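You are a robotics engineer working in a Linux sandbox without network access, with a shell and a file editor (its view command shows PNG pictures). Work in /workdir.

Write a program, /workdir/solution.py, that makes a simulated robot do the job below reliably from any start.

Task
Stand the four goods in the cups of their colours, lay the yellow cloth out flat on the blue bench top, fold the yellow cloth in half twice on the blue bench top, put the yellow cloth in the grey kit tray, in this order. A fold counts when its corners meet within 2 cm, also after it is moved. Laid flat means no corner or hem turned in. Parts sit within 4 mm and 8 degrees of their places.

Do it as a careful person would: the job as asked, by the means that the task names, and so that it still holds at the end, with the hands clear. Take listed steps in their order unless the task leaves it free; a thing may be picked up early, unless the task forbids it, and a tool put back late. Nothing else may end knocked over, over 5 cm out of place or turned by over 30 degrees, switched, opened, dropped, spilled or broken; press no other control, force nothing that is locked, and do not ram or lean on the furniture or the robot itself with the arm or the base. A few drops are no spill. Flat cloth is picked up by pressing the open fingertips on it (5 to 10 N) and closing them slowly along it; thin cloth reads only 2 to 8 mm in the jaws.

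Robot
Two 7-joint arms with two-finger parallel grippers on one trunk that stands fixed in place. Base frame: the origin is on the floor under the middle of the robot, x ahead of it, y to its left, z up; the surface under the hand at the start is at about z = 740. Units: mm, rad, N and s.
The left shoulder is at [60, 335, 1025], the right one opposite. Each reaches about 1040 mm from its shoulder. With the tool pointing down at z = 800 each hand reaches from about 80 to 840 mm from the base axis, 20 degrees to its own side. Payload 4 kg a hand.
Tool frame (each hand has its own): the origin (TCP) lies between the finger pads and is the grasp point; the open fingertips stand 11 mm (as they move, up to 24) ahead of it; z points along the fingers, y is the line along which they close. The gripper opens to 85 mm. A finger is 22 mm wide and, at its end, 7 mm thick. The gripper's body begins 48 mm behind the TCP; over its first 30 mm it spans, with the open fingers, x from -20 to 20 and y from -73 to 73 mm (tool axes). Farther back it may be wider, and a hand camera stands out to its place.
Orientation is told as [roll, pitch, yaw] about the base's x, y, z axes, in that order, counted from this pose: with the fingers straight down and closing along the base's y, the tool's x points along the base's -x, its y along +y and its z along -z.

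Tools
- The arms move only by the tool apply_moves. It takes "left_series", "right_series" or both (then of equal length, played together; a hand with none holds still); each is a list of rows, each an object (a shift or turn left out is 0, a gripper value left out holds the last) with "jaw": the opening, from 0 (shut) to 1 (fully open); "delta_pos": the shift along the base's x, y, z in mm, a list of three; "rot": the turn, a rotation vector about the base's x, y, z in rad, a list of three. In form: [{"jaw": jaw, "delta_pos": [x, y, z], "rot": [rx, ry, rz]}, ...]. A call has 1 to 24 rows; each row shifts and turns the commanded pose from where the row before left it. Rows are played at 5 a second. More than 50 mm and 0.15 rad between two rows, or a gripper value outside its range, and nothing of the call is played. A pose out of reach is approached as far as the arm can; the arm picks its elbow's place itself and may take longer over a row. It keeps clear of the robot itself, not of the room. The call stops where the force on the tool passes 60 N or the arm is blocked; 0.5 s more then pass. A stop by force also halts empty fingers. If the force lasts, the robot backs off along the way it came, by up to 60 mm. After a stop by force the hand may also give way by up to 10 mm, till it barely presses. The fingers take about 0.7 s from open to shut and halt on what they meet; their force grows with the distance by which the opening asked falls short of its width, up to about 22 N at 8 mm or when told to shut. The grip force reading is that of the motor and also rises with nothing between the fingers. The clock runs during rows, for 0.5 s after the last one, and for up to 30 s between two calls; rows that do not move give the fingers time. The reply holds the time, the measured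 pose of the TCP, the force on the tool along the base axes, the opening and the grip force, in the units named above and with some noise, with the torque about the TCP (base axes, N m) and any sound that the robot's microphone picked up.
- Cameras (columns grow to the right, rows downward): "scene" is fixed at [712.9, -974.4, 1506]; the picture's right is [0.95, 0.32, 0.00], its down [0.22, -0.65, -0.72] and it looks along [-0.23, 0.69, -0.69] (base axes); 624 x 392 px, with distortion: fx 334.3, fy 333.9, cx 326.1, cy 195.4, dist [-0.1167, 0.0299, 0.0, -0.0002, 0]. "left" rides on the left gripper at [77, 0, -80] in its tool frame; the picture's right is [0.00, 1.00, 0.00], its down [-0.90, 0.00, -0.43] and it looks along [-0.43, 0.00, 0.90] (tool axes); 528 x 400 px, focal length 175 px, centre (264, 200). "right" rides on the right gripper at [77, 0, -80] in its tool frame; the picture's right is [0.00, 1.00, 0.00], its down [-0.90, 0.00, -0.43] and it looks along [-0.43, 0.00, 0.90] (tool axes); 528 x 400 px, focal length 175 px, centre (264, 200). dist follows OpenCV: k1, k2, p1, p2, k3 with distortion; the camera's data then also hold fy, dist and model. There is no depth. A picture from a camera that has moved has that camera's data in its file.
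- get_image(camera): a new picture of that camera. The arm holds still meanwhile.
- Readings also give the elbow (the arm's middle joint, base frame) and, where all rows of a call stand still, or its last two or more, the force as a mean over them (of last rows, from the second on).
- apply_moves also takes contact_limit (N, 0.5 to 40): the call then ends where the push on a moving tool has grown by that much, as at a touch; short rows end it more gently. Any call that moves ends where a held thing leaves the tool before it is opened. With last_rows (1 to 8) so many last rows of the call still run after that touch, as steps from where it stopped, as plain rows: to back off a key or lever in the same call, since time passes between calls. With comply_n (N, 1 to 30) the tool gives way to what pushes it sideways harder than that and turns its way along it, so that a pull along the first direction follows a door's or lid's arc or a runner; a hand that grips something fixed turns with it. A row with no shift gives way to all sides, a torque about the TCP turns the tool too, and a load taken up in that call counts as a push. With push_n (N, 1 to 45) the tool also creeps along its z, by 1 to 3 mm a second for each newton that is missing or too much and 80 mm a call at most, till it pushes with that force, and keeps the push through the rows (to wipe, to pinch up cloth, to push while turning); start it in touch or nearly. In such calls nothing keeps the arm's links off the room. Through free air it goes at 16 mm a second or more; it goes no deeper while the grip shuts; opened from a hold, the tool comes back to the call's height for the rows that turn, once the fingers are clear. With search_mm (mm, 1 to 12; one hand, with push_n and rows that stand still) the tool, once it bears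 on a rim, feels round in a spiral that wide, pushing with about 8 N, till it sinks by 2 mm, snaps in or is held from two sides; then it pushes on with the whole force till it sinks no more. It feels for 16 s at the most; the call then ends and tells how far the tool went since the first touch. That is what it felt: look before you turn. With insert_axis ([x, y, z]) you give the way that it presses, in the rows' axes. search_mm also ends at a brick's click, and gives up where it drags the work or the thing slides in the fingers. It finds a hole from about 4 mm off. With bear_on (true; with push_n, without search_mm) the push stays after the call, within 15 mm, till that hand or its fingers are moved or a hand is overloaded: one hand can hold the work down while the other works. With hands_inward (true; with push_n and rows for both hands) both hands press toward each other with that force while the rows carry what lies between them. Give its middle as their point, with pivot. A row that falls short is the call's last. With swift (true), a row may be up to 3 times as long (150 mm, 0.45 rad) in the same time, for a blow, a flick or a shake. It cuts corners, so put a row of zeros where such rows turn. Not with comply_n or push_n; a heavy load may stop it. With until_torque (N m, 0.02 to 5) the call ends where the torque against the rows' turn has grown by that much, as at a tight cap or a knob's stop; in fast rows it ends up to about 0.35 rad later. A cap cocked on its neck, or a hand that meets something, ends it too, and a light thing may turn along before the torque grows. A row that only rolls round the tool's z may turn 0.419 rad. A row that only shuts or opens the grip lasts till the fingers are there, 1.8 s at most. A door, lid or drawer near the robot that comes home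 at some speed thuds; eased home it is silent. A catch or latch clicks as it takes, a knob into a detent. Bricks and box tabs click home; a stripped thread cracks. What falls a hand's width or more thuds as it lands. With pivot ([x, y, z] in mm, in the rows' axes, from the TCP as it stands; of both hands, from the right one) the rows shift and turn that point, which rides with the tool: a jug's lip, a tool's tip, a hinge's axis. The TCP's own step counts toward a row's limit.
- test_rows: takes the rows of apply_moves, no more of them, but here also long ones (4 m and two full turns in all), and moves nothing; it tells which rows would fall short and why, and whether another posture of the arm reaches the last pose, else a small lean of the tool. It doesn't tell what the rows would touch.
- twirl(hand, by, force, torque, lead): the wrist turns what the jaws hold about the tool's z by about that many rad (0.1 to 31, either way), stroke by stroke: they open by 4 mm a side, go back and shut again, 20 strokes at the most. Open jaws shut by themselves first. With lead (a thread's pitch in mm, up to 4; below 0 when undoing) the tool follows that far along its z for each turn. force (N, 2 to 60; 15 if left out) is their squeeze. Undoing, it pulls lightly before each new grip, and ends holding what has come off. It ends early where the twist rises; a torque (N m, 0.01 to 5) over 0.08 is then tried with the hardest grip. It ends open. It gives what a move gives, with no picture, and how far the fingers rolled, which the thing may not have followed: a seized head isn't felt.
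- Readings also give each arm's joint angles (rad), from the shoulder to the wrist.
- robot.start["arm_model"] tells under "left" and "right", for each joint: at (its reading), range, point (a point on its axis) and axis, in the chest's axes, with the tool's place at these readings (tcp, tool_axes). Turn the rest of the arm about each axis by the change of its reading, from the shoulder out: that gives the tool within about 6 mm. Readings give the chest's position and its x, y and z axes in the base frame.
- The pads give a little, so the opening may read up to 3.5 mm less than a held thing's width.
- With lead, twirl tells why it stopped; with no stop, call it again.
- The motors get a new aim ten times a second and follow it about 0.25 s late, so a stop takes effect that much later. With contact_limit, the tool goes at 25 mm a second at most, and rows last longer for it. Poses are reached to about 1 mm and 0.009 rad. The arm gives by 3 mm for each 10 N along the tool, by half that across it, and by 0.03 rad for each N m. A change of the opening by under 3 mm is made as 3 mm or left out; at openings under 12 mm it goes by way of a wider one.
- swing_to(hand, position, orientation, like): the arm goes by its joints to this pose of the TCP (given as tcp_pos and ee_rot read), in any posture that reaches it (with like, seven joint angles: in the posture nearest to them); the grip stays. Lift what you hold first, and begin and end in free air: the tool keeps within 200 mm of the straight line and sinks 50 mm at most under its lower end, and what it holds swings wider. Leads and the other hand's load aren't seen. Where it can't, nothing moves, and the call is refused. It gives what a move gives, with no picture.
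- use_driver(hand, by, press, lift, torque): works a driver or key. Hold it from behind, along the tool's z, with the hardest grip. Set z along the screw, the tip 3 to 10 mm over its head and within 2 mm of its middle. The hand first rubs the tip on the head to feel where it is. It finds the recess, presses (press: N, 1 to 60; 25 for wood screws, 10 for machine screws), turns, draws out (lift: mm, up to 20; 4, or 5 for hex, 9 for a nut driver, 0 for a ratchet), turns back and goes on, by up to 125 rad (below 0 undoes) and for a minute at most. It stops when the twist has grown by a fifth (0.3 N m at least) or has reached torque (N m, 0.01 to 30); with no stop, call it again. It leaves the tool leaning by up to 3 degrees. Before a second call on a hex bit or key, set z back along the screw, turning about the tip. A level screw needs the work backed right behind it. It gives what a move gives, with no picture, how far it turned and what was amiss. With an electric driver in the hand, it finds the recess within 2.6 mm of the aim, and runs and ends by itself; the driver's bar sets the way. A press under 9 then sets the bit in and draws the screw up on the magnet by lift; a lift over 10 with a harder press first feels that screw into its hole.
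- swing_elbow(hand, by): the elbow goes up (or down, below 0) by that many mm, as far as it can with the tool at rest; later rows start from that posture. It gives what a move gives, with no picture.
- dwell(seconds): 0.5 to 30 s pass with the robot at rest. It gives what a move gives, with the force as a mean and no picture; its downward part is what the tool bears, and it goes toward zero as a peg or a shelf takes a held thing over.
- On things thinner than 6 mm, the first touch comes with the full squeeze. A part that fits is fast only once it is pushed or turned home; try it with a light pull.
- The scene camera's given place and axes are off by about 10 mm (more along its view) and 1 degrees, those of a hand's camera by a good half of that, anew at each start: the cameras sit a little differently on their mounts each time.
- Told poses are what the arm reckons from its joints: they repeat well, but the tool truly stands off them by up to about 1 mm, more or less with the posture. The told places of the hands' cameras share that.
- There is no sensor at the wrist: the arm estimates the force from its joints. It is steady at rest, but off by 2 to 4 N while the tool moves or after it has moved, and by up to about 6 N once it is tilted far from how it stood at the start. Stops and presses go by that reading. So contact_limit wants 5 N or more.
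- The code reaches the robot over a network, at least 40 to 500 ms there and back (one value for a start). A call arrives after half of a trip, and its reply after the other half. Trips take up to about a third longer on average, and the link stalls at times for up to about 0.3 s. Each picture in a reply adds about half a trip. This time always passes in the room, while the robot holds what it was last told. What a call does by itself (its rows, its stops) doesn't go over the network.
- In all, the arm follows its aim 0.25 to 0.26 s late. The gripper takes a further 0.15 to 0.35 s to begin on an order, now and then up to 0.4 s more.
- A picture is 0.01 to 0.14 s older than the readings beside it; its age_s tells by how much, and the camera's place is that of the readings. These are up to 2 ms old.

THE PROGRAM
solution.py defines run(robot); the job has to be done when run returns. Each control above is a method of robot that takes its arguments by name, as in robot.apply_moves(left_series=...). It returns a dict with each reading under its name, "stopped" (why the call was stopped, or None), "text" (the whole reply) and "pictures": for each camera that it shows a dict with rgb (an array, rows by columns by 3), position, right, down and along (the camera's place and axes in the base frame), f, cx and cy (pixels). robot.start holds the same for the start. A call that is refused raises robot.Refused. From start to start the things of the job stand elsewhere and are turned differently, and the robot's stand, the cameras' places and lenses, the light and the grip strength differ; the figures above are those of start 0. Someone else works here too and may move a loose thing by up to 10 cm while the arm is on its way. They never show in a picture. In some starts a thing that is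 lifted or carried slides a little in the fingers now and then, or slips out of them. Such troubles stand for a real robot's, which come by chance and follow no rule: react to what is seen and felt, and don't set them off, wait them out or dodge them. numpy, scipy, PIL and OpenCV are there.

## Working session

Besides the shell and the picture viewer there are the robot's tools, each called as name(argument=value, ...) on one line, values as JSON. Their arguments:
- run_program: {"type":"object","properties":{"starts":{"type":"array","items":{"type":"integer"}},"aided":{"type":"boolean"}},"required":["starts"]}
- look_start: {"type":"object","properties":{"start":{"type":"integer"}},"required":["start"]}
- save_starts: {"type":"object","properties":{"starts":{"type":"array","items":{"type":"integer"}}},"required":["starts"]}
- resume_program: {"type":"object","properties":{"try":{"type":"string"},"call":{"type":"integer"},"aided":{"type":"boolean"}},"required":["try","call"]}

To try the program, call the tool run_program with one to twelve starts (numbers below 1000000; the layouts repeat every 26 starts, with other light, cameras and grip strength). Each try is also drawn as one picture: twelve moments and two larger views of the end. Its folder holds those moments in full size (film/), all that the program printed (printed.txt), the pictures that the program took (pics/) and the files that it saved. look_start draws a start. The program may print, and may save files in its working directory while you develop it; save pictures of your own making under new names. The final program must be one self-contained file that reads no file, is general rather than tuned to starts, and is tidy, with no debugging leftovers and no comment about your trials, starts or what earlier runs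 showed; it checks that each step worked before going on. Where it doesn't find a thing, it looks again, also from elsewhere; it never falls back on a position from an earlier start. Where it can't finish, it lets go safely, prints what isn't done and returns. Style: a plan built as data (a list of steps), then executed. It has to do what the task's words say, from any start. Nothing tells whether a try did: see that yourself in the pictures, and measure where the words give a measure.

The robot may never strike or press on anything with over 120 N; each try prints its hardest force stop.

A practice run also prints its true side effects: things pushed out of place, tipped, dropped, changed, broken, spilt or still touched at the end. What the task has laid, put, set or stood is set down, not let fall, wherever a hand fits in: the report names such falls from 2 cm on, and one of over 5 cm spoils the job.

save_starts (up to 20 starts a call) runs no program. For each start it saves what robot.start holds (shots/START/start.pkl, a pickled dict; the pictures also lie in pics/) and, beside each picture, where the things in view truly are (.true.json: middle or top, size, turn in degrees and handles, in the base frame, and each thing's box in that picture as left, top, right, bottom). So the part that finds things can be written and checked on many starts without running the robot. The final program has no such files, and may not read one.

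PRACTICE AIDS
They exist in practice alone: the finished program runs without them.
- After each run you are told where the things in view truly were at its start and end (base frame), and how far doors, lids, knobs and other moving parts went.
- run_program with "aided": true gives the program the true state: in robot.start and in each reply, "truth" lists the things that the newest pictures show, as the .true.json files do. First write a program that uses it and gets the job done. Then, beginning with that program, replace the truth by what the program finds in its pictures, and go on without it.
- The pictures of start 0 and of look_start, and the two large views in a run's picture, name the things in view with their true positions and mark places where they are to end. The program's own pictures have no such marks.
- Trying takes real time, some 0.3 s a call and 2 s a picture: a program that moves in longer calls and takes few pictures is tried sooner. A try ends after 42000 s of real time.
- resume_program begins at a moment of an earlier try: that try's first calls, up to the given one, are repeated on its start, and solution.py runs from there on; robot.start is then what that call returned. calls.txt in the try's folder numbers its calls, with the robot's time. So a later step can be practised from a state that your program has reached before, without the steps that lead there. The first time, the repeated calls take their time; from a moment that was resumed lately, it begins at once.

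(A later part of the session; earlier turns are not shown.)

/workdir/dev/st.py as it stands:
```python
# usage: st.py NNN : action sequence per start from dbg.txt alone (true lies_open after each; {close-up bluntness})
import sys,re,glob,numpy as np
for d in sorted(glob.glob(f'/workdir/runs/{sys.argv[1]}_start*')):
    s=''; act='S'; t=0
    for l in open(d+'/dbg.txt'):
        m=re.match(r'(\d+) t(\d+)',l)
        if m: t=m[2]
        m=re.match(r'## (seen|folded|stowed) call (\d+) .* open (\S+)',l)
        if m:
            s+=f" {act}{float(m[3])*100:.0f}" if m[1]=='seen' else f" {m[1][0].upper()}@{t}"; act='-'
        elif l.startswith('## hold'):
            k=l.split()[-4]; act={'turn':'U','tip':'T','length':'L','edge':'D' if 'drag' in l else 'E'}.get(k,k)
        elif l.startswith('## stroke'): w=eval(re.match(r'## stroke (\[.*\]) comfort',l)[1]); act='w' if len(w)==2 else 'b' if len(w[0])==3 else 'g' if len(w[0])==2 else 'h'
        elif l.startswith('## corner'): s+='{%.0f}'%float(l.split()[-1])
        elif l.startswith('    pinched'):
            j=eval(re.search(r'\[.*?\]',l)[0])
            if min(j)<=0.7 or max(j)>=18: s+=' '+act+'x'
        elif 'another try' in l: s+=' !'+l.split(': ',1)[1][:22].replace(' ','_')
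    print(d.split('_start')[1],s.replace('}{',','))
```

run_program(starts=[133,135,136,139,140,144,148,150,137,153,166,146], aided=true)

```text
start 133: the program ran to its end; ended at 1001 s after 510 calls; force stops 0; side effects: none; picture: runs/102_start133/film.png
truly, at the start (base frame, mm): teal spray bottle middle [714.0, -79.0, 794.0], turned 163.0 degrees; orange keyboard brush middle [592.0, -41.0, 779.0], turned 65.0 degrees; red air blower middle [823.0, -162.0, 796.0], turned 114.0 degrees; purple swab tube middle [428.0, -155.0, 786.0], turned -10.0 degrees; yellow cloth middle [603.0, 101.0, 760.0], its own corners [[558.0, 76.0, 741.0], [634.0, 20.0, 741.0], [564.0, 50.0, 765.0], [645.0, 255.0, 742.0]], 24% lying open; blue bench top top [655.0, -55.0, 740.0], turned -90.0 degrees; grey kit tray top [529.0, -345.0, 744.0], turned -90.0 degrees; grey kit tray middle [565.0, -345.0, 755.0], turned -90.0 degrees
truly, at the end (base frame, mm): teal spray bottle middle [671.0, -268.0, 798.0], turned -13.0 degrees; orange keyboard brush middle [671.0, -317.0, 783.0], turned 38.0 degrees; red air blower middle [672.0, -370.0, 800.0], turned -51.0 degrees; purple swab tube middle [671.0, -427.0, 790.0], turned -45.0 degrees; yellow cloth middle [665.0, -71.0, 742.0], its own corners [[788.0, 114.0, 741.0], [836.0, -185.0, 741.0], [534.0, -235.0, 743.0], [483.0, 51.0, 741.0]], 97% lying open; blue bench top top [655.0, -55.0, 740.0], turned -90.0 degrees; grey kit tray top [529.0, -345.0, 744.0], turned -90.0 degrees; grey kit tray middle [565.0, -345.0, 755.0], turned -90.0 degrees
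CRASH

start 135: the program ran to its end; ended at 998 s after 520 calls; force stops 0; side effects: none; picture: runs/102_start135/film.png
truly, at the start (base frame, mm): teal spray bottle middle [696.0, -45.0, 794.0], turned -1.0 degrees; orange keyboard brush middle [619.0, -188.0, 779.0], turned 175.0 degrees; red air blower middle [736.0, -174.0, 796.0], turned -34.0 degrees; purple swab tube middle [586.0, -87.0, 786.0], turned 108.0 degrees; yellow cloth middle [653.0, 75.0, 765.0], its own corners [[601.0, 59.0, 741.0], [674.0, 0.0, 741.0], [605.0, -6.0, 758.0], [733.0, 206.0, 743.0]], 20% lying open; blue bench top top [705.0, -55.0, 740.0], turned -90.0 degrees; grey kit tray top [579.0, -345.0, 744.0], turned -90.0 degrees; grey kit tray middle [615.0, -345.0, 755.0], turned -90.0 degrees
truly, at the end (base frame, mm): teal spray bottle middle [721.0, -268.0, 798.0], turned 23.0 degrees; orange keyboard brush middle [722.0, -316.0, 783.0], turned 163.0 degrees; red air blower middle [721.0, -369.0, 800.0], turned -28.0 degrees; purple swab tube middle [721.0, -426.0, 790.0], turned 74.0 degrees; yellow cloth middle [574.0, -343.0, 748.0], its own corners [[505.0, -260.0, 746.0], [498.0, -275.0, 747.0], [513.0, -269.0, 755.0], [497.0, -266.0, 745.0]], 26% lying open; blue bench top top [705.0, -55.0, 740.0], turned -90.0 degrees; grey kit tray top [579.0, -345.0, 744.0], turned -90.0 degrees; grey kit tray middle [615.0, -345.0, 755.0], turned -90.0 degrees

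start 136: the program ran to its end; ended at 898 s after 439 calls; force stops 0; side effects: none; picture: runs/102_start136/film.png
truly, at the start (base frame, mm): teal spray bottle middle [492.0, -139.0, 794.0], turned -84.0 degrees; orange keyboard brush middle [713.0, -96.0, 779.0], turned 71.0 degrees; red air blower middle [514.0, -10.0, 796.0], turned 30.0 degrees; purple swab tube middle [562.0, -79.0, 786.0], turned -69.0 degrees; yellow cloth middle [478.0, 134.0, 766.0], its own corners [[439.0, 101.0, 741.0], [524.0, 48.0, 743.0], [441.0, 47.0, 766.0], [475.0, 258.0, 741.0]], 19% lying open; blue bench top top [555.0, -5.0, 740.0], turned -90.0 degrees; grey kit tray top [429.0, -295.0, 744.0], turned -90.0 degrees; grey kit tray middle [465.0, -295.0, 755.0], turned -90.0 degrees
truly, at the end (base frame, mm): teal spray bottle middle [572.0, -217.0, 798.0], turned -94.0 degrees; orange keyboard brush middle [572.0, -267.0, 783.0], turned 59.0 degrees; red air blower middle [572.0, -320.0, 800.0], turned -3.0 degrees; purple swab tube middle [572.0, -377.0, 790.0], turned -78.0 degrees; yellow cloth middle [430.0, -293.0, 748.0], its own corners [[360.0, -207.0, 750.0], [365.0, -219.0, 753.0], [364.0, -219.0, 755.0], [354.0, -214.0, 753.0]], 26% lying open; blue bench top top [555.0, -5.0, 740.0], turned -90.0 degrees; grey kit tray top [429.0, -295.0, 744.0], turned -90.0 degrees; grey kit tray middle [465.0, -295.0, 755.0], turned -90.0 degrees; red scrap tray middle [535.0, -770.0, 754.0], turned -90.0 degrees

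start 139: the program ran to its end; ended at 883 s after 421 calls; force stops 0; side effects: none; picture: runs/102_start139/film.png
truly, at the start (base frame, mm): teal spray bottle middle [551.0, -169.0, 794.0], turned -104.0 degrees; orange keyboard brush middle [537.0, -71.0, 779.0], turned 157.0 degrees; red air blower middle [753.0, -196.0, 796.0], turned 167.0 degrees; purple swab tube middle [441.0, -121.0, 786.0], turned 91.0 degrees; yellow cloth middle [497.0, 89.0, 765.0], its own corners [[461.0, 82.0, 741.0], [534.0, 7.0, 741.0], [455.0, 29.0, 787.0], [540.0, 208.0, 750.0]], 19% lying open; blue bench top top [555.0, -55.0, 740.0], turned -90.0 degrees; grey kit tray top [429.0, -345.0, 744.0], turned -90.0 degrees; grey kit tray middle [465.0, -345.0, 755.0], turned -90.0 degrees
truly, at the end (base frame, mm): teal spray bottle middle [572.0, -266.0, 798.0], turned -114.0 degrees; orange keyboard brush middle [572.0, -317.0, 783.0], turned 136.0 degrees; red air blower middle [571.0, -370.0, 800.0], turned 37.0 degrees; purple swab tube middle [572.0, -426.0, 790.0], turned 58.0 degrees; yellow cloth middle [422.0, -345.0, 748.0], its own corners [[345.0, -280.0, 752.0], [345.0, -275.0, 753.0], [338.0, -278.0, 757.0], [362.0, -286.0, 759.0]], 26% lying open; blue bench top top [555.0, -55.0, 740.0], turned -90.0 degrees; grey kit tray top [429.0, -345.0, 744.0], turned -90.0 degrees; grey kit tray middle [465.0, -345.0, 755.0], turned -90.0 degrees; red scrap tray middle [535.0, -820.0, 754.0], turned -90.0 degrees

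start 140: the program ran to its end; ended at 1001 s after 506 calls; force stops 0; side effects: none; picture: runs/102_start140/film.png
truly, at the start (base frame, mm): teal spray bottle middle [559.0, -45.0, 794.0], turned -119.0 degrees; orange keyboard brush middle [581.0, -260.0, 779.0], turned -64.0 degrees; red air blower middle [701.0, -128.0, 796.0], turned -79.0 degrees; purple swab tube middle [526.0, -177.0, 786.0], turned 121.0 degrees; yellow cloth middle [436.0, 216.0, 761.0], its own corners [[386.0, 187.0, 741.0], [467.0, 135.0, 741.0], [378.0, 168.0, 741.0], [481.0, 339.0, 741.0]], 22% lying open; blue bench top top [505.0, -5.0, 740.0], turned -90.0 degrees; grey kit tray top [362.0, -72.0, 744.0], turned -174.0 degrees; grey kit tray middle [366.0, -108.0, 755.0], turned -174.0 degrees
truly, at the end (base frame, mm): teal spray bottle middle [456.0, -206.0, 798.0], turned -85.0 degrees; orange keyboard brush middle [407.0, -213.0, 783.0], turned -48.0 degrees; red air blower middle [353.0, -218.0, 800.0], turned -166.0 degrees; purple swab tube middle [297.0, -225.0, 790.0], turned 147.0 degrees; yellow cloth middle [389.0, 221.0, 745.0], its own corners [[317.0, 295.0, 742.0], [321.0, 296.0, 743.0], [308.0, 294.0, 741.0], [312.0, 289.0, 745.0]], 26% lying open; blue bench top top [505.0, -5.0, 740.0], turned -90.0 degrees; grey kit tray top [361.0, -76.0, 744.0], turned -173.0 degrees; grey kit tray middle [365.0, -111.0, 755.0], turned -173.0 degrees
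CRASH

start 144: the program ran to its end; ended at 570 s after 343 calls; force stops 0; side effects: none; picture: runs/102_start144/film.png
truly, at the start (base frame, mm): teal spray bottle middle [811.0, -53.0, 794.0], turned 133.0 degrees; orange keyboard brush middle [524.0, -102.0, 779.0], turned 43.0 degrees; red air blower middle [426.0, 30.0, 796.0], turned -60.0 degrees; purple swab tube middle [660.0, -46.0, 786.0], turned 167.0 degrees; yellow cloth middle [527.0, 192.0, 759.0], its own corners [[497.0, 177.0, 741.0], [581.0, 122.0, 741.0], [487.0, 145.0, 772.0], [559.0, 321.0, 744.0]], 22% lying open; blue bench top top [655.0, -5.0, 740.0], turned -90.0 degrees; grey kit tray top [529.0, -295.0, 744.0], turned -90.0 degrees; grey kit tray middle [565.0, -295.0, 755.0], turned -90.0 degrees
truly, at the end (base frame, mm): teal spray bottle middle [671.0, -216.0, 798.0], turned -14.0 degrees; orange keyboard brush middle [672.0, -265.0, 783.0], turned 24.0 degrees; red air blower middle [672.0, -319.0, 800.0], turned -92.0 degrees; purple swab tube middle [672.0, -377.0, 790.0], turned 138.0 degrees; yellow cloth middle [522.0, -290.0, 748.0], its own corners [[454.0, -207.0, 750.0], [448.0, -216.0, 745.0], [469.0, -204.0, 750.0], [451.0, -209.0, 754.0]], 26% lying open; blue bench top top [655.0, -5.0, 740.0], turned -90.0 degrees; grey kit tray top [529.0, -295.0, 744.0], turned -90.0 degrees; grey kit tray middle [565.0, -295.0, 755.0], turned -90.0 degrees; red scrap tray middle [635.0, -770.0, 754.0], turned -90.0 degrees

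start 148: the program ran to its end; ended at 1001 s after 516 calls; force stops 0; side effects: none; picture: runs/102_start148/film.png
truly, at the start (base frame, mm): teal spray bottle middle [466.0, 0.0, 794.0], turned 38.0 degrees; orange keyboard brush middle [671.0, -139.0, 779.0], turned 75.0 degrees; red air blower middle [301.0, -126.0, 796.0], turned 85.0 degrees; purple swab tube middle [510.0, -88.0, 786.0], turned -134.0 degrees; yellow cloth middle [399.0, 237.0, 761.0], its own corners [[363.0, 213.0, 741.0], [437.0, 145.0, 741.0], [374.0, 153.0, 741.0], [444.0, 344.0, 743.0]], 22% lying open; blue bench top top [505.0, -5.0, 740.0], turned -90.0 degrees; grey kit tray top [379.0, -295.0, 744.0], turned -90.0 degrees; grey kit tray middle [415.0, -295.0, 755.0], turned -90.0 degrees
truly, at the end (base frame, mm): teal spray bottle middle [521.0, -217.0, 798.0], turned 12.0 degrees; orange keyboard brush middle [522.0, -267.0, 783.0], turned 64.0 degrees; red air blower middle [521.0, -319.0, 800.0], turned 58.0 degrees; purple swab tube middle [521.0, -377.0, 790.0], turned 169.0 degrees; yellow cloth middle [364.0, 141.0, 748.0], its own corners [[376.0, 258.0, 771.0], [447.0, 118.0, 755.0], [314.0, -60.0, 762.0], [497.0, 128.0, 753.0]], 41% lying open; blue bench top top [505.0, -5.0, 740.0], turned -90.0 degrees; grey kit tray top [379.0, -295.0, 744.0], turned -90.0 degrees; grey kit tray middle [415.0, -295.0, 755.0], turned -90.0 degrees; red scrap tray middle [485.0, -770.0, 754.0], turned -90.0 degrees
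CRASH

start 150: the program ran to its end; ended at 963 s after 502 calls; force stops 0; side effects: none; picture: runs/102_start150/film.png
truly, at the start (base frame, mm): teal spray bottle middle [552.0, -98.0, 794.0], turned 58.0 degrees; orange keyboard brush middle [649.0, -198.0, 779.0], turned 40.0 degrees; red air blower middle [716.0, -110.0, 796.0], turned -22.0 degrees; purple swab tube middle [446.0, -132.0, 786.0], turned 47.0 degrees; yellow cloth middle [496.0, 139.0, 764.0], its own corners [[451.0, 137.0, 741.0], [500.0, 55.0, 741.0], [439.0, 90.0, 762.0], [564.0, 252.0, 742.0]], 21% lying open; blue bench top top [605.0, -55.0, 740.0], turned -90.0 degrees; grey kit tray top [479.0, -345.0, 744.0], turned -90.0 degrees; grey kit tray middle [515.0, -345.0, 755.0], turned -90.0 degrees
truly, at the end (base frame, mm): teal spray bottle middle [622.0, -266.0, 798.0], turned 39.0 degrees; orange keyboard brush middle [621.0, -318.0, 783.0], turned 28.0 degrees; red air blower middle [621.0, -371.0, 800.0], turned 178.0 degrees; purple swab tube middle [621.0, -426.0, 790.0], turned 17.0 degrees; yellow cloth middle [482.0, -344.0, 749.0], its own corners [[410.0, -268.0, 745.0], [410.0, -268.0, 747.0], [407.0, -269.0, 749.0], [406.0, -273.0, 749.0]], 25% lying open; blue bench top top [605.0, -55.0, 740.0], turned -90.0 degrees; grey kit tray top [479.0, -345.0, 744.0], turned -90.0 degrees; grey kit tray middle [515.0, -345.0, 755.0], turned -90.0 degrees; red scrap tray middle [585.0, -820.0, 754.0], turned -90.0 degrees

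start 137: the program ran to its end; ended at 605 s after 363 calls; force stops 0; side effects: none; picture: runs/102_start137/film.png
truly, at the start (base frame, mm): teal spray bottle middle [861.0, -47.0, 794.0], turned 50.0 degrees; orange keyboard brush middle [562.0, 117.0, 779.0], turned 131.0 degrees; red air blower middle [713.0, 16.0, 796.0], turned 170.0 degrees; purple swab tube middle [619.0, 79.0, 786.0], turned -39.0 degrees; yellow cloth middle [659.0, 336.0, 764.0], its own corners [[606.0, 317.0, 741.0], [676.0, 259.0, 741.0], [599.0, 291.0, 755.0], [711.0, 452.0, 741.0]], 19% lying open; blue bench top top [705.0, 95.0, 740.0], turned -90.0 degrees; grey kit tray top [579.0, -195.0, 744.0], turned -90.0 degrees; grey kit tray middle [615.0, -195.0, 755.0], turned -90.0 degrees
truly, at the end (base frame, mm): teal spray bottle middle [721.0, -116.0, 798.0], turned 95.0 degrees; orange keyboard brush middle [721.0, -167.0, 783.0], turned 104.0 degrees; red air blower middle [721.0, -220.0, 800.0], turned -177.0 degrees; purple swab tube middle [720.0, -275.0, 790.0], turned -82.0 degrees; yellow cloth middle [573.0, -188.0, 748.0], its own corners [[498.0, -112.0, 746.0], [511.0, -100.0, 747.0], [510.0, -104.0, 749.0], [517.0, -104.0, 750.0]], 26% lying open; blue bench top top [705.0, 95.0, 740.0], turned -90.0 degrees; grey kit tray top [579.0, -195.0, 744.0], turned -90.0 degrees; grey kit tray middle [615.0, -195.0, 755.0], turned -90.0 degrees; red scrap tray middle [685.0, -670.0, 754.0], turned -90.0 degrees

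start 153: the program ran to its end; ended at 607 s after 327 calls; force stops 0; side effects: none; picture: runs/102_start153/film.png
truly, at the start (base frame, mm): teal spray bottle middle [598.0, -187.0, 794.0], turned 101.0 degrees; orange keyboard brush middle [448.0, 2.0, 779.0], turned -44.0 degrees; red air blower middle [463.0, -69.0, 796.0], turned 69.0 degrees; purple swab tube middle [518.0, 19.0, 786.0], turned -38.0 degrees; yellow cloth middle [469.0, 121.0, 763.0], its own corners [[434.0, 86.0, 741.0], [513.0, 37.0, 741.0], [440.0, 61.0, 777.0], [493.0, 231.0, 741.0]], 21% lying open; blue bench top top [505.0, -5.0, 740.0], turned -90.0 degrees; grey kit tray top [379.0, -295.0, 744.0], turned -90.0 degrees; grey kit tray middle [415.0, -295.0, 755.0], turned -90.0 degrees
truly, at the end (base frame, mm): teal spray bottle middle [521.0, -215.0, 798.0], turned 100.0 degrees; orange keyboard brush middle [522.0, -266.0, 783.0], turned 3.0 degrees; red air blower middle [521.0, -320.0, 800.0], turned 49.0 degrees; purple swab tube middle [521.0, -376.0, 790.0], turned -80.0 degrees; yellow cloth middle [375.0, -291.0, 748.0], its own corners [[304.0, -208.0, 745.0], [312.0, -209.0, 746.0], [299.0, -215.0, 752.0], [314.0, -212.0, 752.0]], 26% lying open; blue bench top top [505.0, -5.0, 740.0], turned -90.0 degrees; grey kit tray top [379.0, -295.0, 744.0], turned -90.0 degrees; grey kit tray middle [415.0, -295.0, 755.0], turned -90.0 degrees; red scrap tray middle [485.0, -770.0, 754.0], turned -90.0 degrees

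start 166: the program ran to its end; ended at 1001 s after 517 calls; force stops 0; side effects: ck cloth is still touched; picture: runs/102_start166/film.png
truly, at the start (base frame, mm): teal spray bottle middle [559.0, -45.0, 794.0], turned -119.0 degrees; orange keyboard brush middle [581.0, -260.0, 779.0], turned -64.0 degrees; red air blower middle [701.0, -128.0, 796.0], turned -79.0 degrees; purple swab tube middle [526.0, -177.0, 786.0], turned 121.0 degrees; yellow cloth middle [436.0, 216.0, 761.0], its own corners [[386.0, 187.0, 741.0], [467.0, 135.0, 741.0], [378.0, 168.0, 741.0], [481.0, 339.0, 741.0]], 22% lying open; blue bench top top [505.0, -5.0, 740.0], turned -90.0 degrees; grey kit tray top [362.0, -72.0, 744.0], turned -174.0 degrees; grey kit tray middle [366.0, -108.0, 755.0], turned -174.0 degrees
truly, at the end (base frame, mm): teal spray bottle middle [456.0, -206.0, 798.0], turned -86.0 degrees; orange keyboard brush middle [407.0, -210.0, 783.0], turned -52.0 degrees; red air blower middle [353.0, -217.0, 800.0], turned 5.0 degrees; purple swab tube middle [298.0, -222.0, 790.0], turned 116.0 degrees; yellow cloth middle [392.0, 215.0, 832.0], its own corners [[357.0, 301.0, 741.0], [413.0, 233.0, 1001.0], [476.0, 252.0, 757.0], [319.0, 113.0, 741.0]], 18% lying open; blue bench top top [505.0, -5.0, 740.0], turned -90.0 degrees; grey kit tray top [362.0, -72.0, 744.0], turned -174.0 degrees; grey kit tray middle [366.0, -108.0, 755.0], turned -174.0 degrees
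CRASH

start 146: the program ran to its end; ended at 1000 s after 445 calls; force stops 0; side effects: ck cloth is still touched; picture: runs/102_start146/film.png
truly, at the start (base frame, mm): teal spray bottle middle [603.0, -130.0, 794.0], turned 12.0 degrees; orange keyboard brush middle [453.0, -68.0, 779.0], turned 108.0 degrees; red air blower middle [515.0, -25.0, 796.0], turned 63.0 degrees; purple swab tube middle [290.0, -95.0, 786.0], turned -126.0 degrees; yellow cloth middle [408.0, 183.0, 764.0], its own corners [[361.0, 175.0, 741.0], [419.0, 99.0, 741.0], [348.0, 143.0, 758.0], [491.0, 298.0, 742.0]], 21% lying open; blue bench top top [505.0, -5.0, 740.0], turned -90.0 degrees; grey kit tray top [379.0, -295.0, 744.0], turned -90.0 degrees; grey kit tray middle [415.0, -295.0, 755.0], turned -90.0 degrees
truly, at the end (base frame, mm): teal spray bottle middle [521.0, -217.0, 798.0], turned 5.0 degrees; orange keyboard brush middle [521.0, -267.0, 783.0], turned 47.0 degrees; red air blower middle [520.0, -321.0, 800.0], turned 42.0 degrees; purple swab tube middle [521.0, -377.0, 790.0], turned -176.0 degrees; yellow cloth middle [391.0, -19.0, 744.0], its own corners [[316.0, 53.0, 742.0], [320.0, 56.0, 751.0], [313.0, 53.0, 750.0], [319.0, 50.0, 741.0]], 26% lying open; blue bench top top [505.0, -5.0, 740.0], turned -90.0 degrees; grey kit tray top [379.0, -295.0, 744.0], turned -90.0 degrees; grey kit tray middle [415.0, -295.0, 755.0], turned -90.0 degrees
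CRASH
```

```bash
cd /workdir; for d in runs/102_*; do echo -n "$(basename $d): "; grep -E "^## (folded|stowed|Could|Done: lay|goods failed|variant)" $d/dbg.txt | sed -E 's/\[\[.*\]\] \[.*\] open/open/' | cut -c1-55 | tr '\n' '|'; echo; done; python dev/t_c.py 102 2>&1 | cut -c1-200 | head -70
```

```text
102_start133: 
102_start135: ## Done: lay the cloth out flat.|## folded call 391 open 0.50 top 754.00 err 315/315|## folded call 444 open 0.26 top 760.00 err 12/4|## variant 0.12 34.00|## stowed call 506 open 0.26 top 763.00 err 19/17|
102_start136: ## Done: lay the cloth out flat.|## folded call 305 open 0.50 top 752.00 err 315/315|## folded call 364 open 0.26 top 760.00 err 11/10|## variant 0.18 29.00|## stowed call 425 open 0.26 top 762.00 err 14/13|
102_start137: ## Done: lay the cloth out flat.|## folded call 231 open 0.50 top 753.00 err 317/317|## folded call 285 open 0.26 top 759.00 err 9/9|## variant 0.12 29.00|## stowed call 347 open 0.26 top 764.00 err 21/21|
102_start139: ## Done: lay the cloth out flat.|## folded call 287 open 0.50 top 753.00 err 312/312|## folded call 351 open 0.26 top 760.00 err 24/23|## variant 0.18 29.00|## stowed call 405 open 0.26 top 763.00 err 25/25|
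102_start140: ## Done: lay the cloth out flat.|## folded call 405 open 0.51 top 751.00 err 320/320|## folded call 465 open 0.25 top 766.00 err 13/13|## variant 0.18 29.00|## Could not put the cloth in the tray: right hand out |## variant 0.18 29.00|## Could not put the cloth in the tray: right hand out |## variant 0.18 29.00|## Could not put the cloth in the tray: right hand out |## variant 0.18 29.00|## Could not put the cloth in the tray: right hand out |
102_start144: ## Done: lay the cloth out flat.|## folded call 212 open 0.50 top 752.00 err 317/317|## folded call 267 open 0.27 top 759.00 err 13/10|## variant 0.18 29.00|## stowed call 329 open 0.26 top 765.00 err 25/24|
102_start146: ## Done: lay the cloth out flat.|## folded call 343 open 0.50 top 756.00 err 318/318|## folded call 407 open 0.26 top 762.00 err 14/11|## variant 0.12 29.00|
102_start148: 
102_start150: ## Done: lay the cloth out flat.|## folded call 371 open 0.50 top 752.00 err 313/313|## folded call 426 open 0.26 top 758.00 err 9/9|## variant 0.12 34.00|## stowed call 486 open 0.25 top 764.00 err 8/6|
102_start153: ## Done: lay the cloth out flat.|## folded call 196 open 0.51 top 752.00 err 320/320|## folded call 258 open 0.26 top 760.00 err 12/12|## variant 0.12 34.00|## stowed call 316 open 0.26 top 766.00 err 16/15|
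102_start166: 
102_start135
  down    433  30     3   2   1    2   4   7    0  -2  29   -6  -4  29
  out     437  12     0   0   1   -2   1   4    2   1   3    0  -2  13
  up      439  12     0   0   1   -2   1   4    2   1   3    0  -2  13
  folded  444  12     0   0   1   -2   1   4    2   1   3    0  -2  13
  turned  452  13     0  -1   1   -1  -1   3    4   0   2   -3   1  13
  turned  464  13     1  -2   1   -1   0   3    4   0   2   -4   2  13
  pinched 492  14     1  -1   1    0   0   3    4  -1   4   -5   2  13
  down    497  17     6   1   5   -1   8   6    4  -8   7   -9  -1  14
  up      503  19     6   1   5   -2   8   6    5  -8   7  -10  -1  15
  stowed  506  19     6   1   5   -2   8   6    5  -8   7  -10  -1  15
102_start136
  down    351  26    -3   5   2    0   0   2    6  -4  25   -4  -1  27
  out     355  11    -3   3   2    0  -3   2    5  -3   7   -2   3   8
  up      357  11    -3   3   2    0  -3   2    5  -3   7   -2   3   8
  folded  364  11    -3   3   2    0  -3   2    5  -3   7   -2   3   8
  turned  375  10    -4   2   3    0  -4   2    5  -2   7   -2   4   7
  turned  385   9    -3   2   3    0  -4   3    4  -2   7   -2   3   7
  pinched 411  10    -2   1   3    2  -5   3    0   2  10    0   2   6
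  down    416  14     0   8  10    7   0  13   -3  -5  15   -5  -3  13
  up      422  13     1   8  10    7   0  13   -4  -4  15   -5  -4  13
  stowed  425  13     1   8  10    7   0  13   -4  -4  15   -5  -4  13
102_start137
  down    272  25     0   2   1   -7   8   3    6  -9  18    1  -1  25
  out     276   9     1  -2   1   -5   4   4    0  -3   5    4   1   3
  up      278   9     1  -2   1   -5   4   4    0  -3   5    4   1   3
  folded  285   9     1  -2   1   -5   4   4    0  -3   5    4   1   3
  turned  296  10     2  -3   1   -5   4   4   -1  -2   6    3   1   3
  turned  306   9     2  -3   1   -4   4   4   -1  -2   6    4   1   3
  pinched 335   9     3  -4   1   -1   3   3   -4   0   7    2   1   4
  down    340  22    11  -9   6   -2   5   7   -8   2  10    0   1   9
  up      344  21    10  -8   6   -1   5   7   -8   2  10   -1   1   9
  stowed  347  21    10  -8   6   -1   5   7   -8   2  10   -1   1   9
102_start139
  down    338  26    -8   9   5   -4   3   8    0 -15  14   11   3  23
  out     342  24    -7   7   4   -3   0   7   -1 -14  14   10   7   7
  up      344  24    -7   7   4   -3   0   7   -1 -14  14   10   7   7
  folded  351  24    -7   7   4   -3   0   7   -1 -14  14   10   7   7
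  turned  361  23    -6   7   4   -2   0   6   -1 -13  14    9   6   7
  turned  368  23    -7   7   4   -1   0   7   -2 -12  14   10   6   8
  pinched 389  24    -4   7   4    1  -2   7   -9  -8  16   12   3   8
  down    396  25     2   6  13    3   0  12  -14  -7  19    9   2  17
  up      402  25     2   5  13    3   0  12  -14  -7  19    9   2  17
  stowed  405  25     2   5  13    3   0  12  -14  -7  19    9   2  17
102_start140
  down    452  24    -2   4   4   -7   5   5    5  -8  22    3  -2  27
  out     456  13    -2   2   2   -6   3   3    3  -6   4    5   1   1
  up      460  13    -2   2   2   -6   3   3    3  -6   4    5   1   1
  folded  465  13    -2   2   2   -6   3   3    3  -6   4    5   1   1
  turned  475  13    -3   1   2   -7   3   3    3  -5   4    6   1   1
  turned  482  13    -3   1   2   -7   2   3    3  -4   5    6   1   1
102_start144
  down    254  27     2  -3   1    0   4   7    3   0  27   -5  -2  28
  out     258  13    -2  -5   1   -1   1   6    5   3   9   -1   1  11
  up      260  13    -2  -5   1   -1   1   6    5   3   9   -1   1  11
  folded  267  13    -2  -5   1   -1   1   6    5   3   9   -1   1  11
  turned  275  13    -1  -6   1   -1   0   4    6   3   7   -3   3   9
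  turned  284  13    -1  -7   1   -1   0   4    6   4   7   -3   2   9
  pinched 317  20     0  -8   1    1  -1   5    8   1   9   -9   8  10
  down    322  26     7  -9   5    2   2  10    4   0  14  -13   7  10
  up      326  24     7  -8   5    2   2  10    4   0  14  -13   6  10
  stowed  329  24     7  -8   5    2   2  10    4   0  14  -13   6  10
102_start146
  down    394  28    -3   0   1    0   3   3    8  -4  25   -4   0  29
  out     398  14    -4  -1   1    1   1   3    7  -2  11   -4   2  13
  up      402  14    -4  -1   1    1   1   3    7  -2  11   -4   2  13
  folded  407  14    -4  -1   1    1   1   3    7  -2  11   -4   2  13
  turned  418  12    -3  -3   1    0   0   2    6   0  10   -3   3  11
  turned  426  11    -2  -3   1    1   0   2    4   0  10   -3   3  11
102_start150
```

```bash
cd /workdir && python dev/st.py 102 2>&1 | cut -c1-420
```

```text
133  S24 T51 L57 E86 w89 w96 w99{4,11} h99{1,2} U80 E95 w99{2,2,11} h98 b97{2} Tx T93 w98{1,2} b98{2} E93 w99{2,0,11} h97 b97 b97{2} U79 E94 w99{4} b99 b99{-0,1} U80 E95 w99{1,1,9} h97 b98
135  S20 T42 L61 E74 L57 E82 T48 L45 E74 E93 w98 b98{2,2,3} U75 E96 w98{2,2,2} b99 D94 w98{2,3,3} b98 U77 E96 w100{3,4,1,13} h99{10} h100{3} F@767 F@865 S@976
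136  S19 T39 L30 T38 L43 E63 L79 E94 w96 w97 D93 w98 w98{7} g99{9} h99{8,0,2,1} U79 E97 w99{3,1,4,2} F@634 F@747 S@865
137  !stopped_in_row_3_(righ S19 T40 L38 E78 E95 w99{4,2,9} g99{5,3} F@377 F@472 S@581
139  !it_slid_in_the_fingers S19 T46 !stopped_in_row_22_(lef L48 T51 L60 E78 w79 E93 w99{5,9} h97{6} h97{7,1,0} F@594 F@729 S@842
140  !it_slid_in_the_fingers S22 T32 L49 Ex E51 Ex E53 E61 E84 w90 w95 w95 w96 b93{14} h93{6} g92{6} h88 b88{1,2} U70 E95 w99{1,1,4,2} F@810 F@930
144  S22 T53 L58 E91 w99{6} g100{2,5,1,1} F@335 F@436 S@547
146  S21 !the_cloth_slipped_out_ T20 T25 L27 T42 L50 E92 w93 w97{12} h98 b98{1,3,-0} U78 E95 w98{1,1} b99{12} h99{8,8,-1} U75 E94 w97{4,2,1,-1} F@770 F@908
148  S22 T35 L48 E89 w98{4,2} b99{13} h99{11,1} U76 E96 w99{10} h99 b99{2,1,0} U79 E95 w99{4,2} g99 b99{12,13,2} U74 E93 w98{10} h98 b97{2,8} h98 b99 b99{4,1} U79 E96 w97{1,6} g98{2,2} g99 b98{13} h98 !the_cloth_slipped_out_ U32 T33
150  !it_slid_in_the_fingers S21 T37 L53 E96 w99{8} h99{5,3} b99{11} h100{8} h100{5} h100{2} U77 E96 w100{2,10} g100{9} h100{5} h100{5,0,4} F@694 F@807 S@928
153  S21 T38 L44 E72 w73 E70 E95 w99{2,1,1,2} F@357 F@472 S@581
166  S22 T29 L48 E74 E85 w88 w92 w90 w92{4,1,8} h92 b91{2} U72 E87 w96{4,5} g98{5} h98{3,12} h98{6} h97{5} b99 U75 E96 w99{3,3} b99 b99{13} h99{9,10,2} U79 T48 L58 E72 w84 !stopped_in_row_12_(rig
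```

```bash
cd /workdir && wc -l src/*.py && cat src/74_spread.py
```

```text
    74 src/10_head.py
   221 src/20_arms.py
   124 src/30_views.py
   186 src/40_scene.py
   168 src/45_goods_seen.py
   203 src/50_job.py
   107 src/60_goods.py
   167 src/62_goods_plan.py
   231 src/64_goods_move.py
   143 src/70_cloth_seen.py
   294 src/72_cloth_hands.py
   207 src/73_smooth.py
   191 src/74_spread.py
   380 src/76_fold.py
    49 src/90_plan.py
  2745 total
# ---------------------------------------------------------------- spreading the cloth

# One lift and lay: by a "tip" alone, by the two ends of the "length", or by the corners of an "edge";
# a "turn" is a lift by two opposite sides after which the cloth is laid the other side up.
Lift = namedtuple("Lift", "kind hold lay")


def tip_grip(outline, index, opening=48.0):
    """A grip that closes across a tip of the outline."""
    tip = outline.points[index]
    flanks = outline.points[(index + np.r_[-22:-8, 9:23]) % len(outline.points)]
    inward = unit(flanks.mean(0) - tip)
    return Grip(tip + 26 * inward, heading(inward), opening)


def flank_grip(outline, index, partner, opening):
    """A grip on the edge beside a tip, on the side that lies farther from the line to the partner tip."""
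    points = outline.points
    flanks = [points[(index + way * np.array([26, 36, 46])) % len(points)][::way] for way in (1, -1)]
    axis = unit(points[partner] - points[index])
    before, place, after = max(flanks, key=lambda flank: abs(cross(axis, flank[1] - points[index])))
    inward = across(unit(after - before))
    return Grip(place + 12 * inward, heading(inward), opening)


def corner_grip(outline, index, partner, opening):
    """A grip at a corner that closes along the edge toward the partner corner, with the inner finger at rest."""
    if outline.angles(50.0)[index] < 1.2:
        return tip_grip(outline, index)
    corner = outline.points[index]
    edge = unit(outline.points[partner] - corner)
    inward = across(edge) * np.sign(cross(edge, outline.middle - corner))
    xy = corner + edge * (opening / 2 + 5) + 11 * inward
    for _ in range(20):
        inner, outer = (outline.depth(xy + side * opening / 2 * edge) for side in (1, -1))
        if inner < 8:
            xy = xy + 1.5 * inward
        elif outer < 4:
            xy = xy + 1.5 * edge
    return Grip(xy, heading(inward), opening, opening / 2 * edge)


def edge_pairs(outline, last):
    """Pairs of corners, as (cost, first, second), ordered by how much they look like the ends of one of the
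    cloth's own edges. What trailed in the last lay hung lowest, so it is a true corner."""
    points, angles = outline.points, outline.angles(30.0)
    ahead = points @ last.lay.direction if last else np.zeros(len(points))
    ahead = (ahead - ahead.min()) / (200 if outline.spread > 0.92 else 15)
    pairs = []
    for first, second in itertools.permutations(outline.corners, 2):
        chord = points[second] - points[first]
        offsets = cross(outline.between(first, second) - points[first], unit(chord))
        if 210 < norm(chord) < 345 and offsets.max() < 70:
            cost = max(CLOTH - 5 - norm(chord), 3 * (norm(chord) - CLOTH - 8), 0) / 25
            cost += offsets.max() / 12 - offsets.min() / 25 + ahead[[first, second]].min()
            bluntness = np.maximum(np.abs(angles[[first, second]] - np.pi / 2) - 0.2, 0).sum()
            pairs.append((cost + bluntness * (2 if outline.spread > 0.6 else 1), first, second))
    return sorted(pairs)


def has_side_hem(outline, line):
    """Whether nearly flat cloth is narrower along a line than across it. Such a hem stays turned in while the cloth
    hangs from that line, so the cloth is laid askew, for the hands to reach one of its long edges next."""
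    sides = np.roll(outline.sides, -outline.side_toward(across(line)))
    return outline.spread > 0.88 and sides[::2].mean() < sides[1::2].mean() - 15


def lift_by_two(job, kind, grips):
    """The lift by two grips, laid sideways on, or None if the arms cannot make it."""
    def lays_for(hold):
        body = cross(along(hold.heading), job.cloth.middle - hold.middle)
        signs = [np.sign(body) * (1 if kind == "turn" else -1)] if abs(body) > 40 else [1, -1]
        length = 230.0 if kind == "turn" else 295 * min(1.0, 295 / hold.span)
        width, angles, drags = max(hold.span, CLOTH), [0, 0.3, -0.3], []
        if kind == "edge" and has_side_hem(job.cloth, along(hold.heading)):
            angles = [0.75, -0.75, 0.5, -0.5]
        elif kind == "edge" and job.cloth.spread > 0.8 and -1 in signs:
            drags = plan_drags(job, width, 305.0, (60, 35))
        return drags + plan_landings(job, np.pi / 2 + np.array(angles), hold.span, width, length, [460, 400, 340], signs)

    hold, lay, comfort = best_hold(job, grips, lays_for)
    debug("comfort", comfort)
    return Lift(kind, hold, lay) if comfort > 0 and hold.span > 165 else None


def side_grips(outline, k, share, inset, opening):
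    """Grips that close along side k, at a share of its length, and along the opposite side, straight across."""
    return [Grip(point + inset * inward, heading(inward), opening)
            for point, inward in (outline.side_point(k, share), outline.side_point((k + 2) % 4, 1 - share))]


def lift_to_turn(job, way, opening):
    """The lift that turns the cloth over. It leaves a wide flap with the corner that lies in this direction on top."""
    k = job.cloth.corner_toward(way)
    options = sorted([(k, 0.22), ((k - 1) % 4, 0.78)], key=lambda side: abs(job.cloth.side_point(*side)[1][0]))
    return next(filter(None, (lift_by_two(job, "turn", side_grips(job.cloth, *side, 12.0, opening)) for side in options)), None)


def lift_by_edge(job, last, limit, opening):
    outline = job.cloth
    for cost, first, second in edge_pairs(outline, last)[:4]:
        debug("pair", cost, outline.points[first].round(), outline.points[second].round())
        grips = [corner_grip(outline, first, second, opening), corner_grip(outline, second, first, opening)]
        lift = cost < limit and lift_by_two(job, "edge", grips)
        if lift:
            lift.hold.slack = np.clip(CLOTH - 8 - norm(outline.points[first] - outline.points[second]), 0, 14)
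            return lift
    return None


def lift_by_length(job, last, opening):
    """One grip is taken beside the blunter end, so that the two free corners do not come to lie on each other."""
    outline, points = job.cloth, job.cloth.points
    distances = np.linalg.norm(points[:, None] - points, axis=2)
    ends = np.unravel_index(distances.argmax(), distances.shape)
    if distances.max() < 290:
        return None
    if last.kind == "tip":
        sharp, blunt = sorted(ends, key=lambda end: -points[end] @ last.lay.direction)
    else:
        sharp, blunt = sorted(ends, key=lambda end: outline.angles(60.0)[end])
    second = flank_grip(outline, blunt, sharp, opening) if distances.max() > 350 else tip_grip(outline, blunt)
    return lift_by_two(job, "length", [tip_grip(outline, sharp), second])


def lift_by_tip(job, last, opening, skip):
    """The lift by the tip that trailed last, else by another one, else by a place within the outline,
    leaving out so many that have failed."""
    outline = job.cloth
    merits = np.linalg.norm(outline.points - outline.middle, axis=1) - 12 * outline.angles(24.0)
    if last:
        merits -= outline.points @ last.lay.direction
    tips = sorted({*outline.corners, merits.argmax()}, key=lambda index: -merits[index])
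    grips = [tip_grip(outline, index, opening) for index in tips[:4]]
    grips += [Grip((point + outline.middle) / 2, yaw, opening)
              for point in [outline.middle, *outline.points[tips[:4]]] for yaw in job.tray.yaw + np.array([0, np.pi / 2])]
    lays = plan_landings(job, [0.0, -0.5], 0.0, 220, 410.0, [490, 450, 410], [1])
    holds = (best_hold(job, [grip], lambda _: lays) for grip in grips if outline.depth(grip.xy) > 0)
    lifts = list(itertools.islice((Lift("tip", hold, lay) for hold, lay, comfort in holds if comfort > -5), skip + 1))
    if not lifts:
        raise Trouble("the cloth lies out of reach")
    return lifts[skip % len(lifts)]


def next_lift(job, history, misses, blunt):
    """Choose how to lift the cloth next. Hung from one tip, it shows a true corner; hung by its length, a second
    one next to it; hung by these two, it opens. A narrow grip takes the top layer alone but may miss."""
    spread, last, kinds = job.cloth.spread, (history or [None])[-1], [lift.kind for lift in history]
    opening = (44.0 if spread > 0.85 else 40.0 if spread > 0.56 else 36.0) + 5 * min(misses, 4)
    lift = blunt and lift_to_turn(job, blunt[0], opening)
    patience = 9 if spread > 0.8 else 6
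    if spread > 0.56 and kinds[-patience:] != ["edge"] * patience or kinds[-1:] == ["length"]:
        lift = lift or lift_by_edge(job, last, 9.0, opening)
    elif kinds[-1:] != ["edge"]:
        lift = lift_by_edge(job, last, 1.2, opening)
    # Where the first rounds have not opened the cloth, it is hung from two tips in turn.
    second_tip = kinds.count("tip") > 2 and kinds[-1] == "tip" != kinds[-2]
    if not lift and kinds[-1:] != ["length"] and "tip" in kinds[-3:] and not second_tip:
        lift = lift_by_length(job, last, opening)
    return lift or lift_by_tip(job, last, (40.0 if kinds.count("tip") > 1 else 48.0) + 6 * min(misses, 5), misses // 2)


def spread_cloth(job):
    """Lift and lay the cloth, each time by better corners, and smooth it until it lies flat and ready to fold."""
    history, misses = [], 0
    for _ in range(40):
        try:
            look_at_cloth(job)
            last = history[-1] if history else None
            turns, blunt = [lift.kind for lift in history].count("turn"), None
            if not last or last.kind != "turn":
                blunt = smooth_cloth(job, last.lay.direction if last else along(0.0), UPRIGHT + max(turns - 1, 0))
            if blunt == [] and plan_first_fold(job):
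                return
            lift = next_lift(job, history, misses, blunt)
            debug_hold(lift.hold, lift.lay, lift.kind)
            if not pinch(job, lift.hold):
                misses += 1
                continue
            hang_and_lay(job, lift.hold, lift.lay)
            open_hands(job, {hand: SIDE[hand] * norm(grip.draw) * along(lift.lay.heading)
                             for hand, grip in lift.hold.grips.items()}, 56.0)
            history, misses = history + [lift], 0
            job.cloth_place = lift.lay.end - (205 if lift.kind == "tip" else 140) * lift.lay.direction
        except Trouble as trouble:
            note(f"The cloth needs another try: {trouble}.")
            free_hands(job)
            history, misses = [], misses + 1
            if misses > 7:
                break
    raise Trouble("the cloth does not lie flat")
```

```bash
cd /workdir && cat src/73_smooth.py
```

```text
# ---------------------------------------------------------------- smoothing the cloth with the fingertips

# By how much a corner falls short of a right angle's tip, at most, if it lies flat, and if only its tip stands up.
SHARP, UPRIGHT = 5.0, 7.0


def stroke_poses(hand, way, yaw):
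    """Poses of one orientation with the shut fingertips just above the places along a way."""
    rot = max((reaching(hand, at(xy, BENCH_Z), yaw) for xy in way), key=slant).rot
    return [Pose(at(xy, BENCH_Z + 5) - rot[:, 2] * fingertip(0.0), rot, 0.0) for xy in way]


def stroke_options(job, hand, way):
    """The hand's poses along a way at its three best yaws, as (comfort, poses)."""
    options = []
    for twist in np.arange(8) * np.pi / 4:
        poses = stroke_poses(hand, way, heading(way[-1] - way[0]) + twist)
        comfort = min(30.0, 3 * clearance(job, poses), *(ease(hand, pose.pos, pose.rot) for pose in poses))
        options.append((comfort - 6 * abs(np.cos(twist)) - 25 * slant(poses[0]) - 100 * (comfort < 0), poses))
    return sorted(options, key=lambda option: -option[0])[:3]


def plan_strokes(job, ways):
    """Share two ways out to the hands and turn each hand as suits it best. Returns the comfort and the poses."""
    options = []
    for order in itertools.permutations(ways):
        choices = [stroke_options(job, hand, way) for hand, way in zip(HANDS, order)]
        for (first, left), (second, right) in itertools.product(*choices):
            pairs = [dict(zip(HANDS, poses)) for poses in zip(left, right)]
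            gap = min(map(arm_gap, pairs + [hovering(pairs[0]), hovering(pairs[-1])]))
            options.append((first + second + min(gap, 20) - 100 * (gap < 0), {"left": left, "right": right}))
    return max(options, key=lambda option: option[0])


def start_stroke(job, way, push):
    """Touch the cloth at the start of a way with the shut fingertips of the hand that suits it best. Returns that hand
    and its poses along the way at the height of the touch."""
    comfort, hand, poses = max(((comfort - 20 * arm_cost, hand, poses) for arm_cost, hand in enumerate(HANDS)
                                for comfort, poses in stroke_options(job, hand, way)), key=lambda option: option[0])
    if comfort < -50:
        return None, []
    debug_stroke({hand: poses}, push)
    approach(job, {hand: poses[0]})
    job.go({hand: Pose(), "rows": 3}, push_n=push)
    return hand, [pose._replace(pos=pose.pos + job.arms.pos(hand) - poses[0].pos) for pose in poses]


def end_stroke(job, poses):
    job.go({**{hand: Pose(job.arms.pos(hand) + 40 * UP) for hand in poses}, "step": 20}, hovering(poses))
    look_at_cloth(job)


def tug(job, k):
    """Press a fingertip on the very tip of the cloth's corner k and draw it outward, which opens a pleat behind it."""
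    outline = job.cloth
    outward = unit(outline.frame[k] - outline.middle)
    tip = outline.points[np.argmax(outline.points @ outward)]
    hand, poses = start_stroke(job, [tip - 2 * outward, outline.frame[k] + 14 * outward], 4.0)
    if hand:
        job.go({hand: poses[1], "step": 8}, push_n=4.0)
        end_stroke(job, {hand: poses[1]})


def brush(job, k):
    """Sweep a fingertip outward just above the cloth's corner k, which turns a flap on top of it out,
    and press that flat."""
    corner, gap = job.cloth.frame[k], job.cloth.corner_gaps[k]
    hand, poses = start_stroke(job, [corner + depth * unit(job.cloth.middle - corner) for depth in (2 * gap + 28, 12, 2)], 3.0)
    if hand:
        start, end, tip = (Pose(pose.pos + 3 * UP) for pose in poses)
        job.go({hand: start}, {hand: end, "step": 8})
        job.go({hand: tip, "rows": 4}, push_n=5.0)
        end_stroke(job, {hand: poses[2]})


def plan_unhook(job, hinge, outward):
    """The hand that best pinches a flap at its hinge, and its poses: open, shut, and along an arc over the cloth."""
    def comfort(option):
        hand, poses = option
        return (min(30.0, 3 * clearance(job, poses), roll_room(hand, poses), *(ease(hand, pose.pos, pose.rot) for pose in poses))
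                - 60 * slant(poses[0]) - 10 * (hand == "right"))

    def poses_for(hand, yaw):
        rot = max((reaching(hand, tip, yaw, level=True) for tip in tips), key=slant).rot
        return [Pose(tip - rot[:, 2] * fingertip(jaw), rot, jaw) for tip, jaw in zip(tips, [36.0] + [0.0] * 7)]

    tips = [at(hinge - 17 * outward, BENCH_Z + 5)]
    tips += [at(hinge - 55 * (1 - np.cos(angle)) * outward, BENCH_Z + 5 + 48 * np.sin(angle)) for angle in np.linspace(0, 3.0, 7)]
    option = max(((hand, poses_for(hand, heading(outward) + way * np.pi / 2)) for hand in HANDS for way in (1, -1)), key=comfort)
    return option if comfort(option) > -45 else (None, [])


def unhook(job, k):
    """Take the crease out of a small flap on top of the cloth's corner k by bending it the other way: sweep the flap up
    between the fingers, peel the corner back by it, press it down there and lay it out again."""
    outward = unit(job.cloth.frame[k] - job.cloth.middle)
    hinge = job.cloth.frame[k] + ((job.cloth.points - job.cloth.frame[k]) @ outward).max() * outward
    hand, poses = plan_unhook(job, hinge, outward)
    if not hand:
        return
    debug_stroke({hand: poses})
    approach(job, {hand: poses[0]}, {hand: poses[-1]})
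    job.go({hand: Pose(), "rows": 5}, push_n=push_reading(job, [hand], 3.0))
    offset = (job.arms.pos(hand)[2] + 2.5 - poses[0].pos[2]) * UP
    start, shut, *arc = (pose._replace(pos=pose.pos + offset) for pose in poses)
    debug_look(job, hand, "hook0")
    job.go(*({hand: Pose(start.pos + share * (shut.pos - start.pos), None, (1 - share) * start.jaw)}
             for share in np.linspace(0, 1, 5)), {"rows": 4})
    debug_look(job, hand, "hook1")
    job.go(*({hand: pose, "step": 15} for pose in arc))
    job.go({hand: Pose(), "rows": 6}, push_n=push_reading(job, [hand], 6.0))
    debug_look(job, hand, "hook2")
    job.go(*({hand: pose, "step": 15} for pose in arc[::-1] + [Pose(shut.pos + at(6 * outward, 3.0))]))
    open_hands(job, {hand: 14 * outward}, 20.0)
    debug_look(job, hand, "hook3")
    look_at_cloth(job)


def corner_spot(outline, k, depth):
    """The place nearest to the frame's corner k that lies this deep inside the outline."""
    corner = outline.frame[k % 4]
    grid = corner + np.stack(np.meshgrid(*[np.arange(-120.0, 121, 3)] * 2), -1).reshape(-1, 2)
    for xy in grid[np.argsort(np.linalg.norm(grid - corner, axis=1))]:
        if outline.depth(xy) >= depth:
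            return xy
    return outline.middle


def plan_tow(job, outline, k):
    """Poses for both hands that draw the cloth away by the corners of side k, or None if there is no room for it."""
    first, second = (corner_spot(outline, k + j, 15.0) for j in (0, 1))
    edge = unit(second - first)
    outward = -across(edge)
    wider = np.clip((CLOTH - 35 - norm(second - first)) / 2, 0, 10) * edge
    for distance in (90.0, 65.0, 40.0):
        if cloth_room(job, outline.frame[[k, (k + 1) % 4]] + distance * outward).min() > -12:
            comfort, poses = plan_strokes(job, [[xy, xy + distance / 2 * outward + side * wider, xy + distance * outward + side * wider]
                                               for xy, side in ((first, -1), (second, 1))])
            if comfort > -50:
                return poses
    return None


def tow(job, k):
    """Press the shut fingertips on the corners of side k and draw the cloth along, which straightens all that trails."""
    arms, poses = job.arms, plan_tow(job, job.cloth, k)
    if not poses:
        return
    debug_stroke(poses)
    approach(job, {hand: path[0] for hand, path in poses.items()})
    job.go({**{hand: Pose() for hand in HANDS}, "rows": 3}, push_n=4.5)
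    shifts = {hand: arms.pos(hand) - path[0].pos for hand, path in poses.items()}
    job.go(*({**{hand: Pose(path[k].pos + shifts[hand]) for hand, path in poses.items()}, "step": 12} for k in (1, 2)), push_n=4.5)
    job.cloth_place = job.cloth.middle + (poses["left"][-1].pos - poses["left"][0].pos)[:2]
    end_stroke(job, {hand: path[-1] for hand, path in poses.items()})


def is_square(outline):
    """Whether the outline is the cloth's whole square, with no hem turned in."""
    debug("square?", outline.spread, outline.sides, outline.corner_gaps, outline.raggedness)
    return outline.spread > 0.97 and outline.sides.min() > CLOTH - 11 and outline.raggedness < 5 + 0.7 * outline.corner_gaps.max()


def shortfall(job, k):
    """By how much the cloth's corner k is blunt; unless it plainly is, look at it closely."""
    if job.cloth.corner_gaps[k] > 14:
        return job.cloth.corner_gaps[k]
    xy = np.minimum(job.cloth.frame[k], [job.bench.far - 100, job.bench.left - 170])
    job.shift(with_parked({"left": overhead(xy, 240)}))
    gap = bluntness(job.look("left"), job.cloth, k)
    debug_corner(job, k, gap)
    return gap


def open_corner(job, way):
    """Work on the corner that lies in a direction until it is sharp, repeating a remedy only while things improve.
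    Returns by how much it stays blunt."""
    before = {}
    while True:
        k = job.cloth.corner_toward(way)
        gap = shortfall(job, k)
        tip = np.argmax(job.cloth.points @ (job.cloth.frame[k] - job.cloth.middle))
        pointed = minimum_filter1d(job.cloth.angles(10.0), 5, mode="wrap")[tip] < 2.25
        remedies = [tug] * int(pointed and unhook not in before) + [brush if gap > 14 else unhook]
        remedy = next((each for each in remedies if gap < before.get(each, np.inf) - 2), None)
        if not remedy or not SHARP < gap < 36:
            return gap
        before[remedy] = gap
        remedy(job, k)


def smooth_cloth(job, direction, tolerance):
    """Tow the cloth against the direction of its lay, to the sides and forward while that may help, and open its
    corners. Returns the directions of the corners that stay turned in, or None if it needs another lay anyway."""
    for _ in range(2):
        for way, least in zip((-direction, across(direction), -across(direction), direction), (0.72, 0.85, 0.88, 0.9)):
            if is_square(job.cloth) or job.cloth.spread < least:
                break
            k = job.cloth.side_toward(way)
            if job.cloth.corner_gaps[[k, (k + 1) % 4]].max() < 26:
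                tow(job, k)
        if job.cloth.spread < 0.91 or job.cloth.corner_gaps.max() > 36:
            return None
        blunt = [way for way in job.cloth.frame - job.cloth.middle if open_corner(job, way) > tolerance]
        if blunt or is_square(job.cloth):
            return blunt
    return None
```

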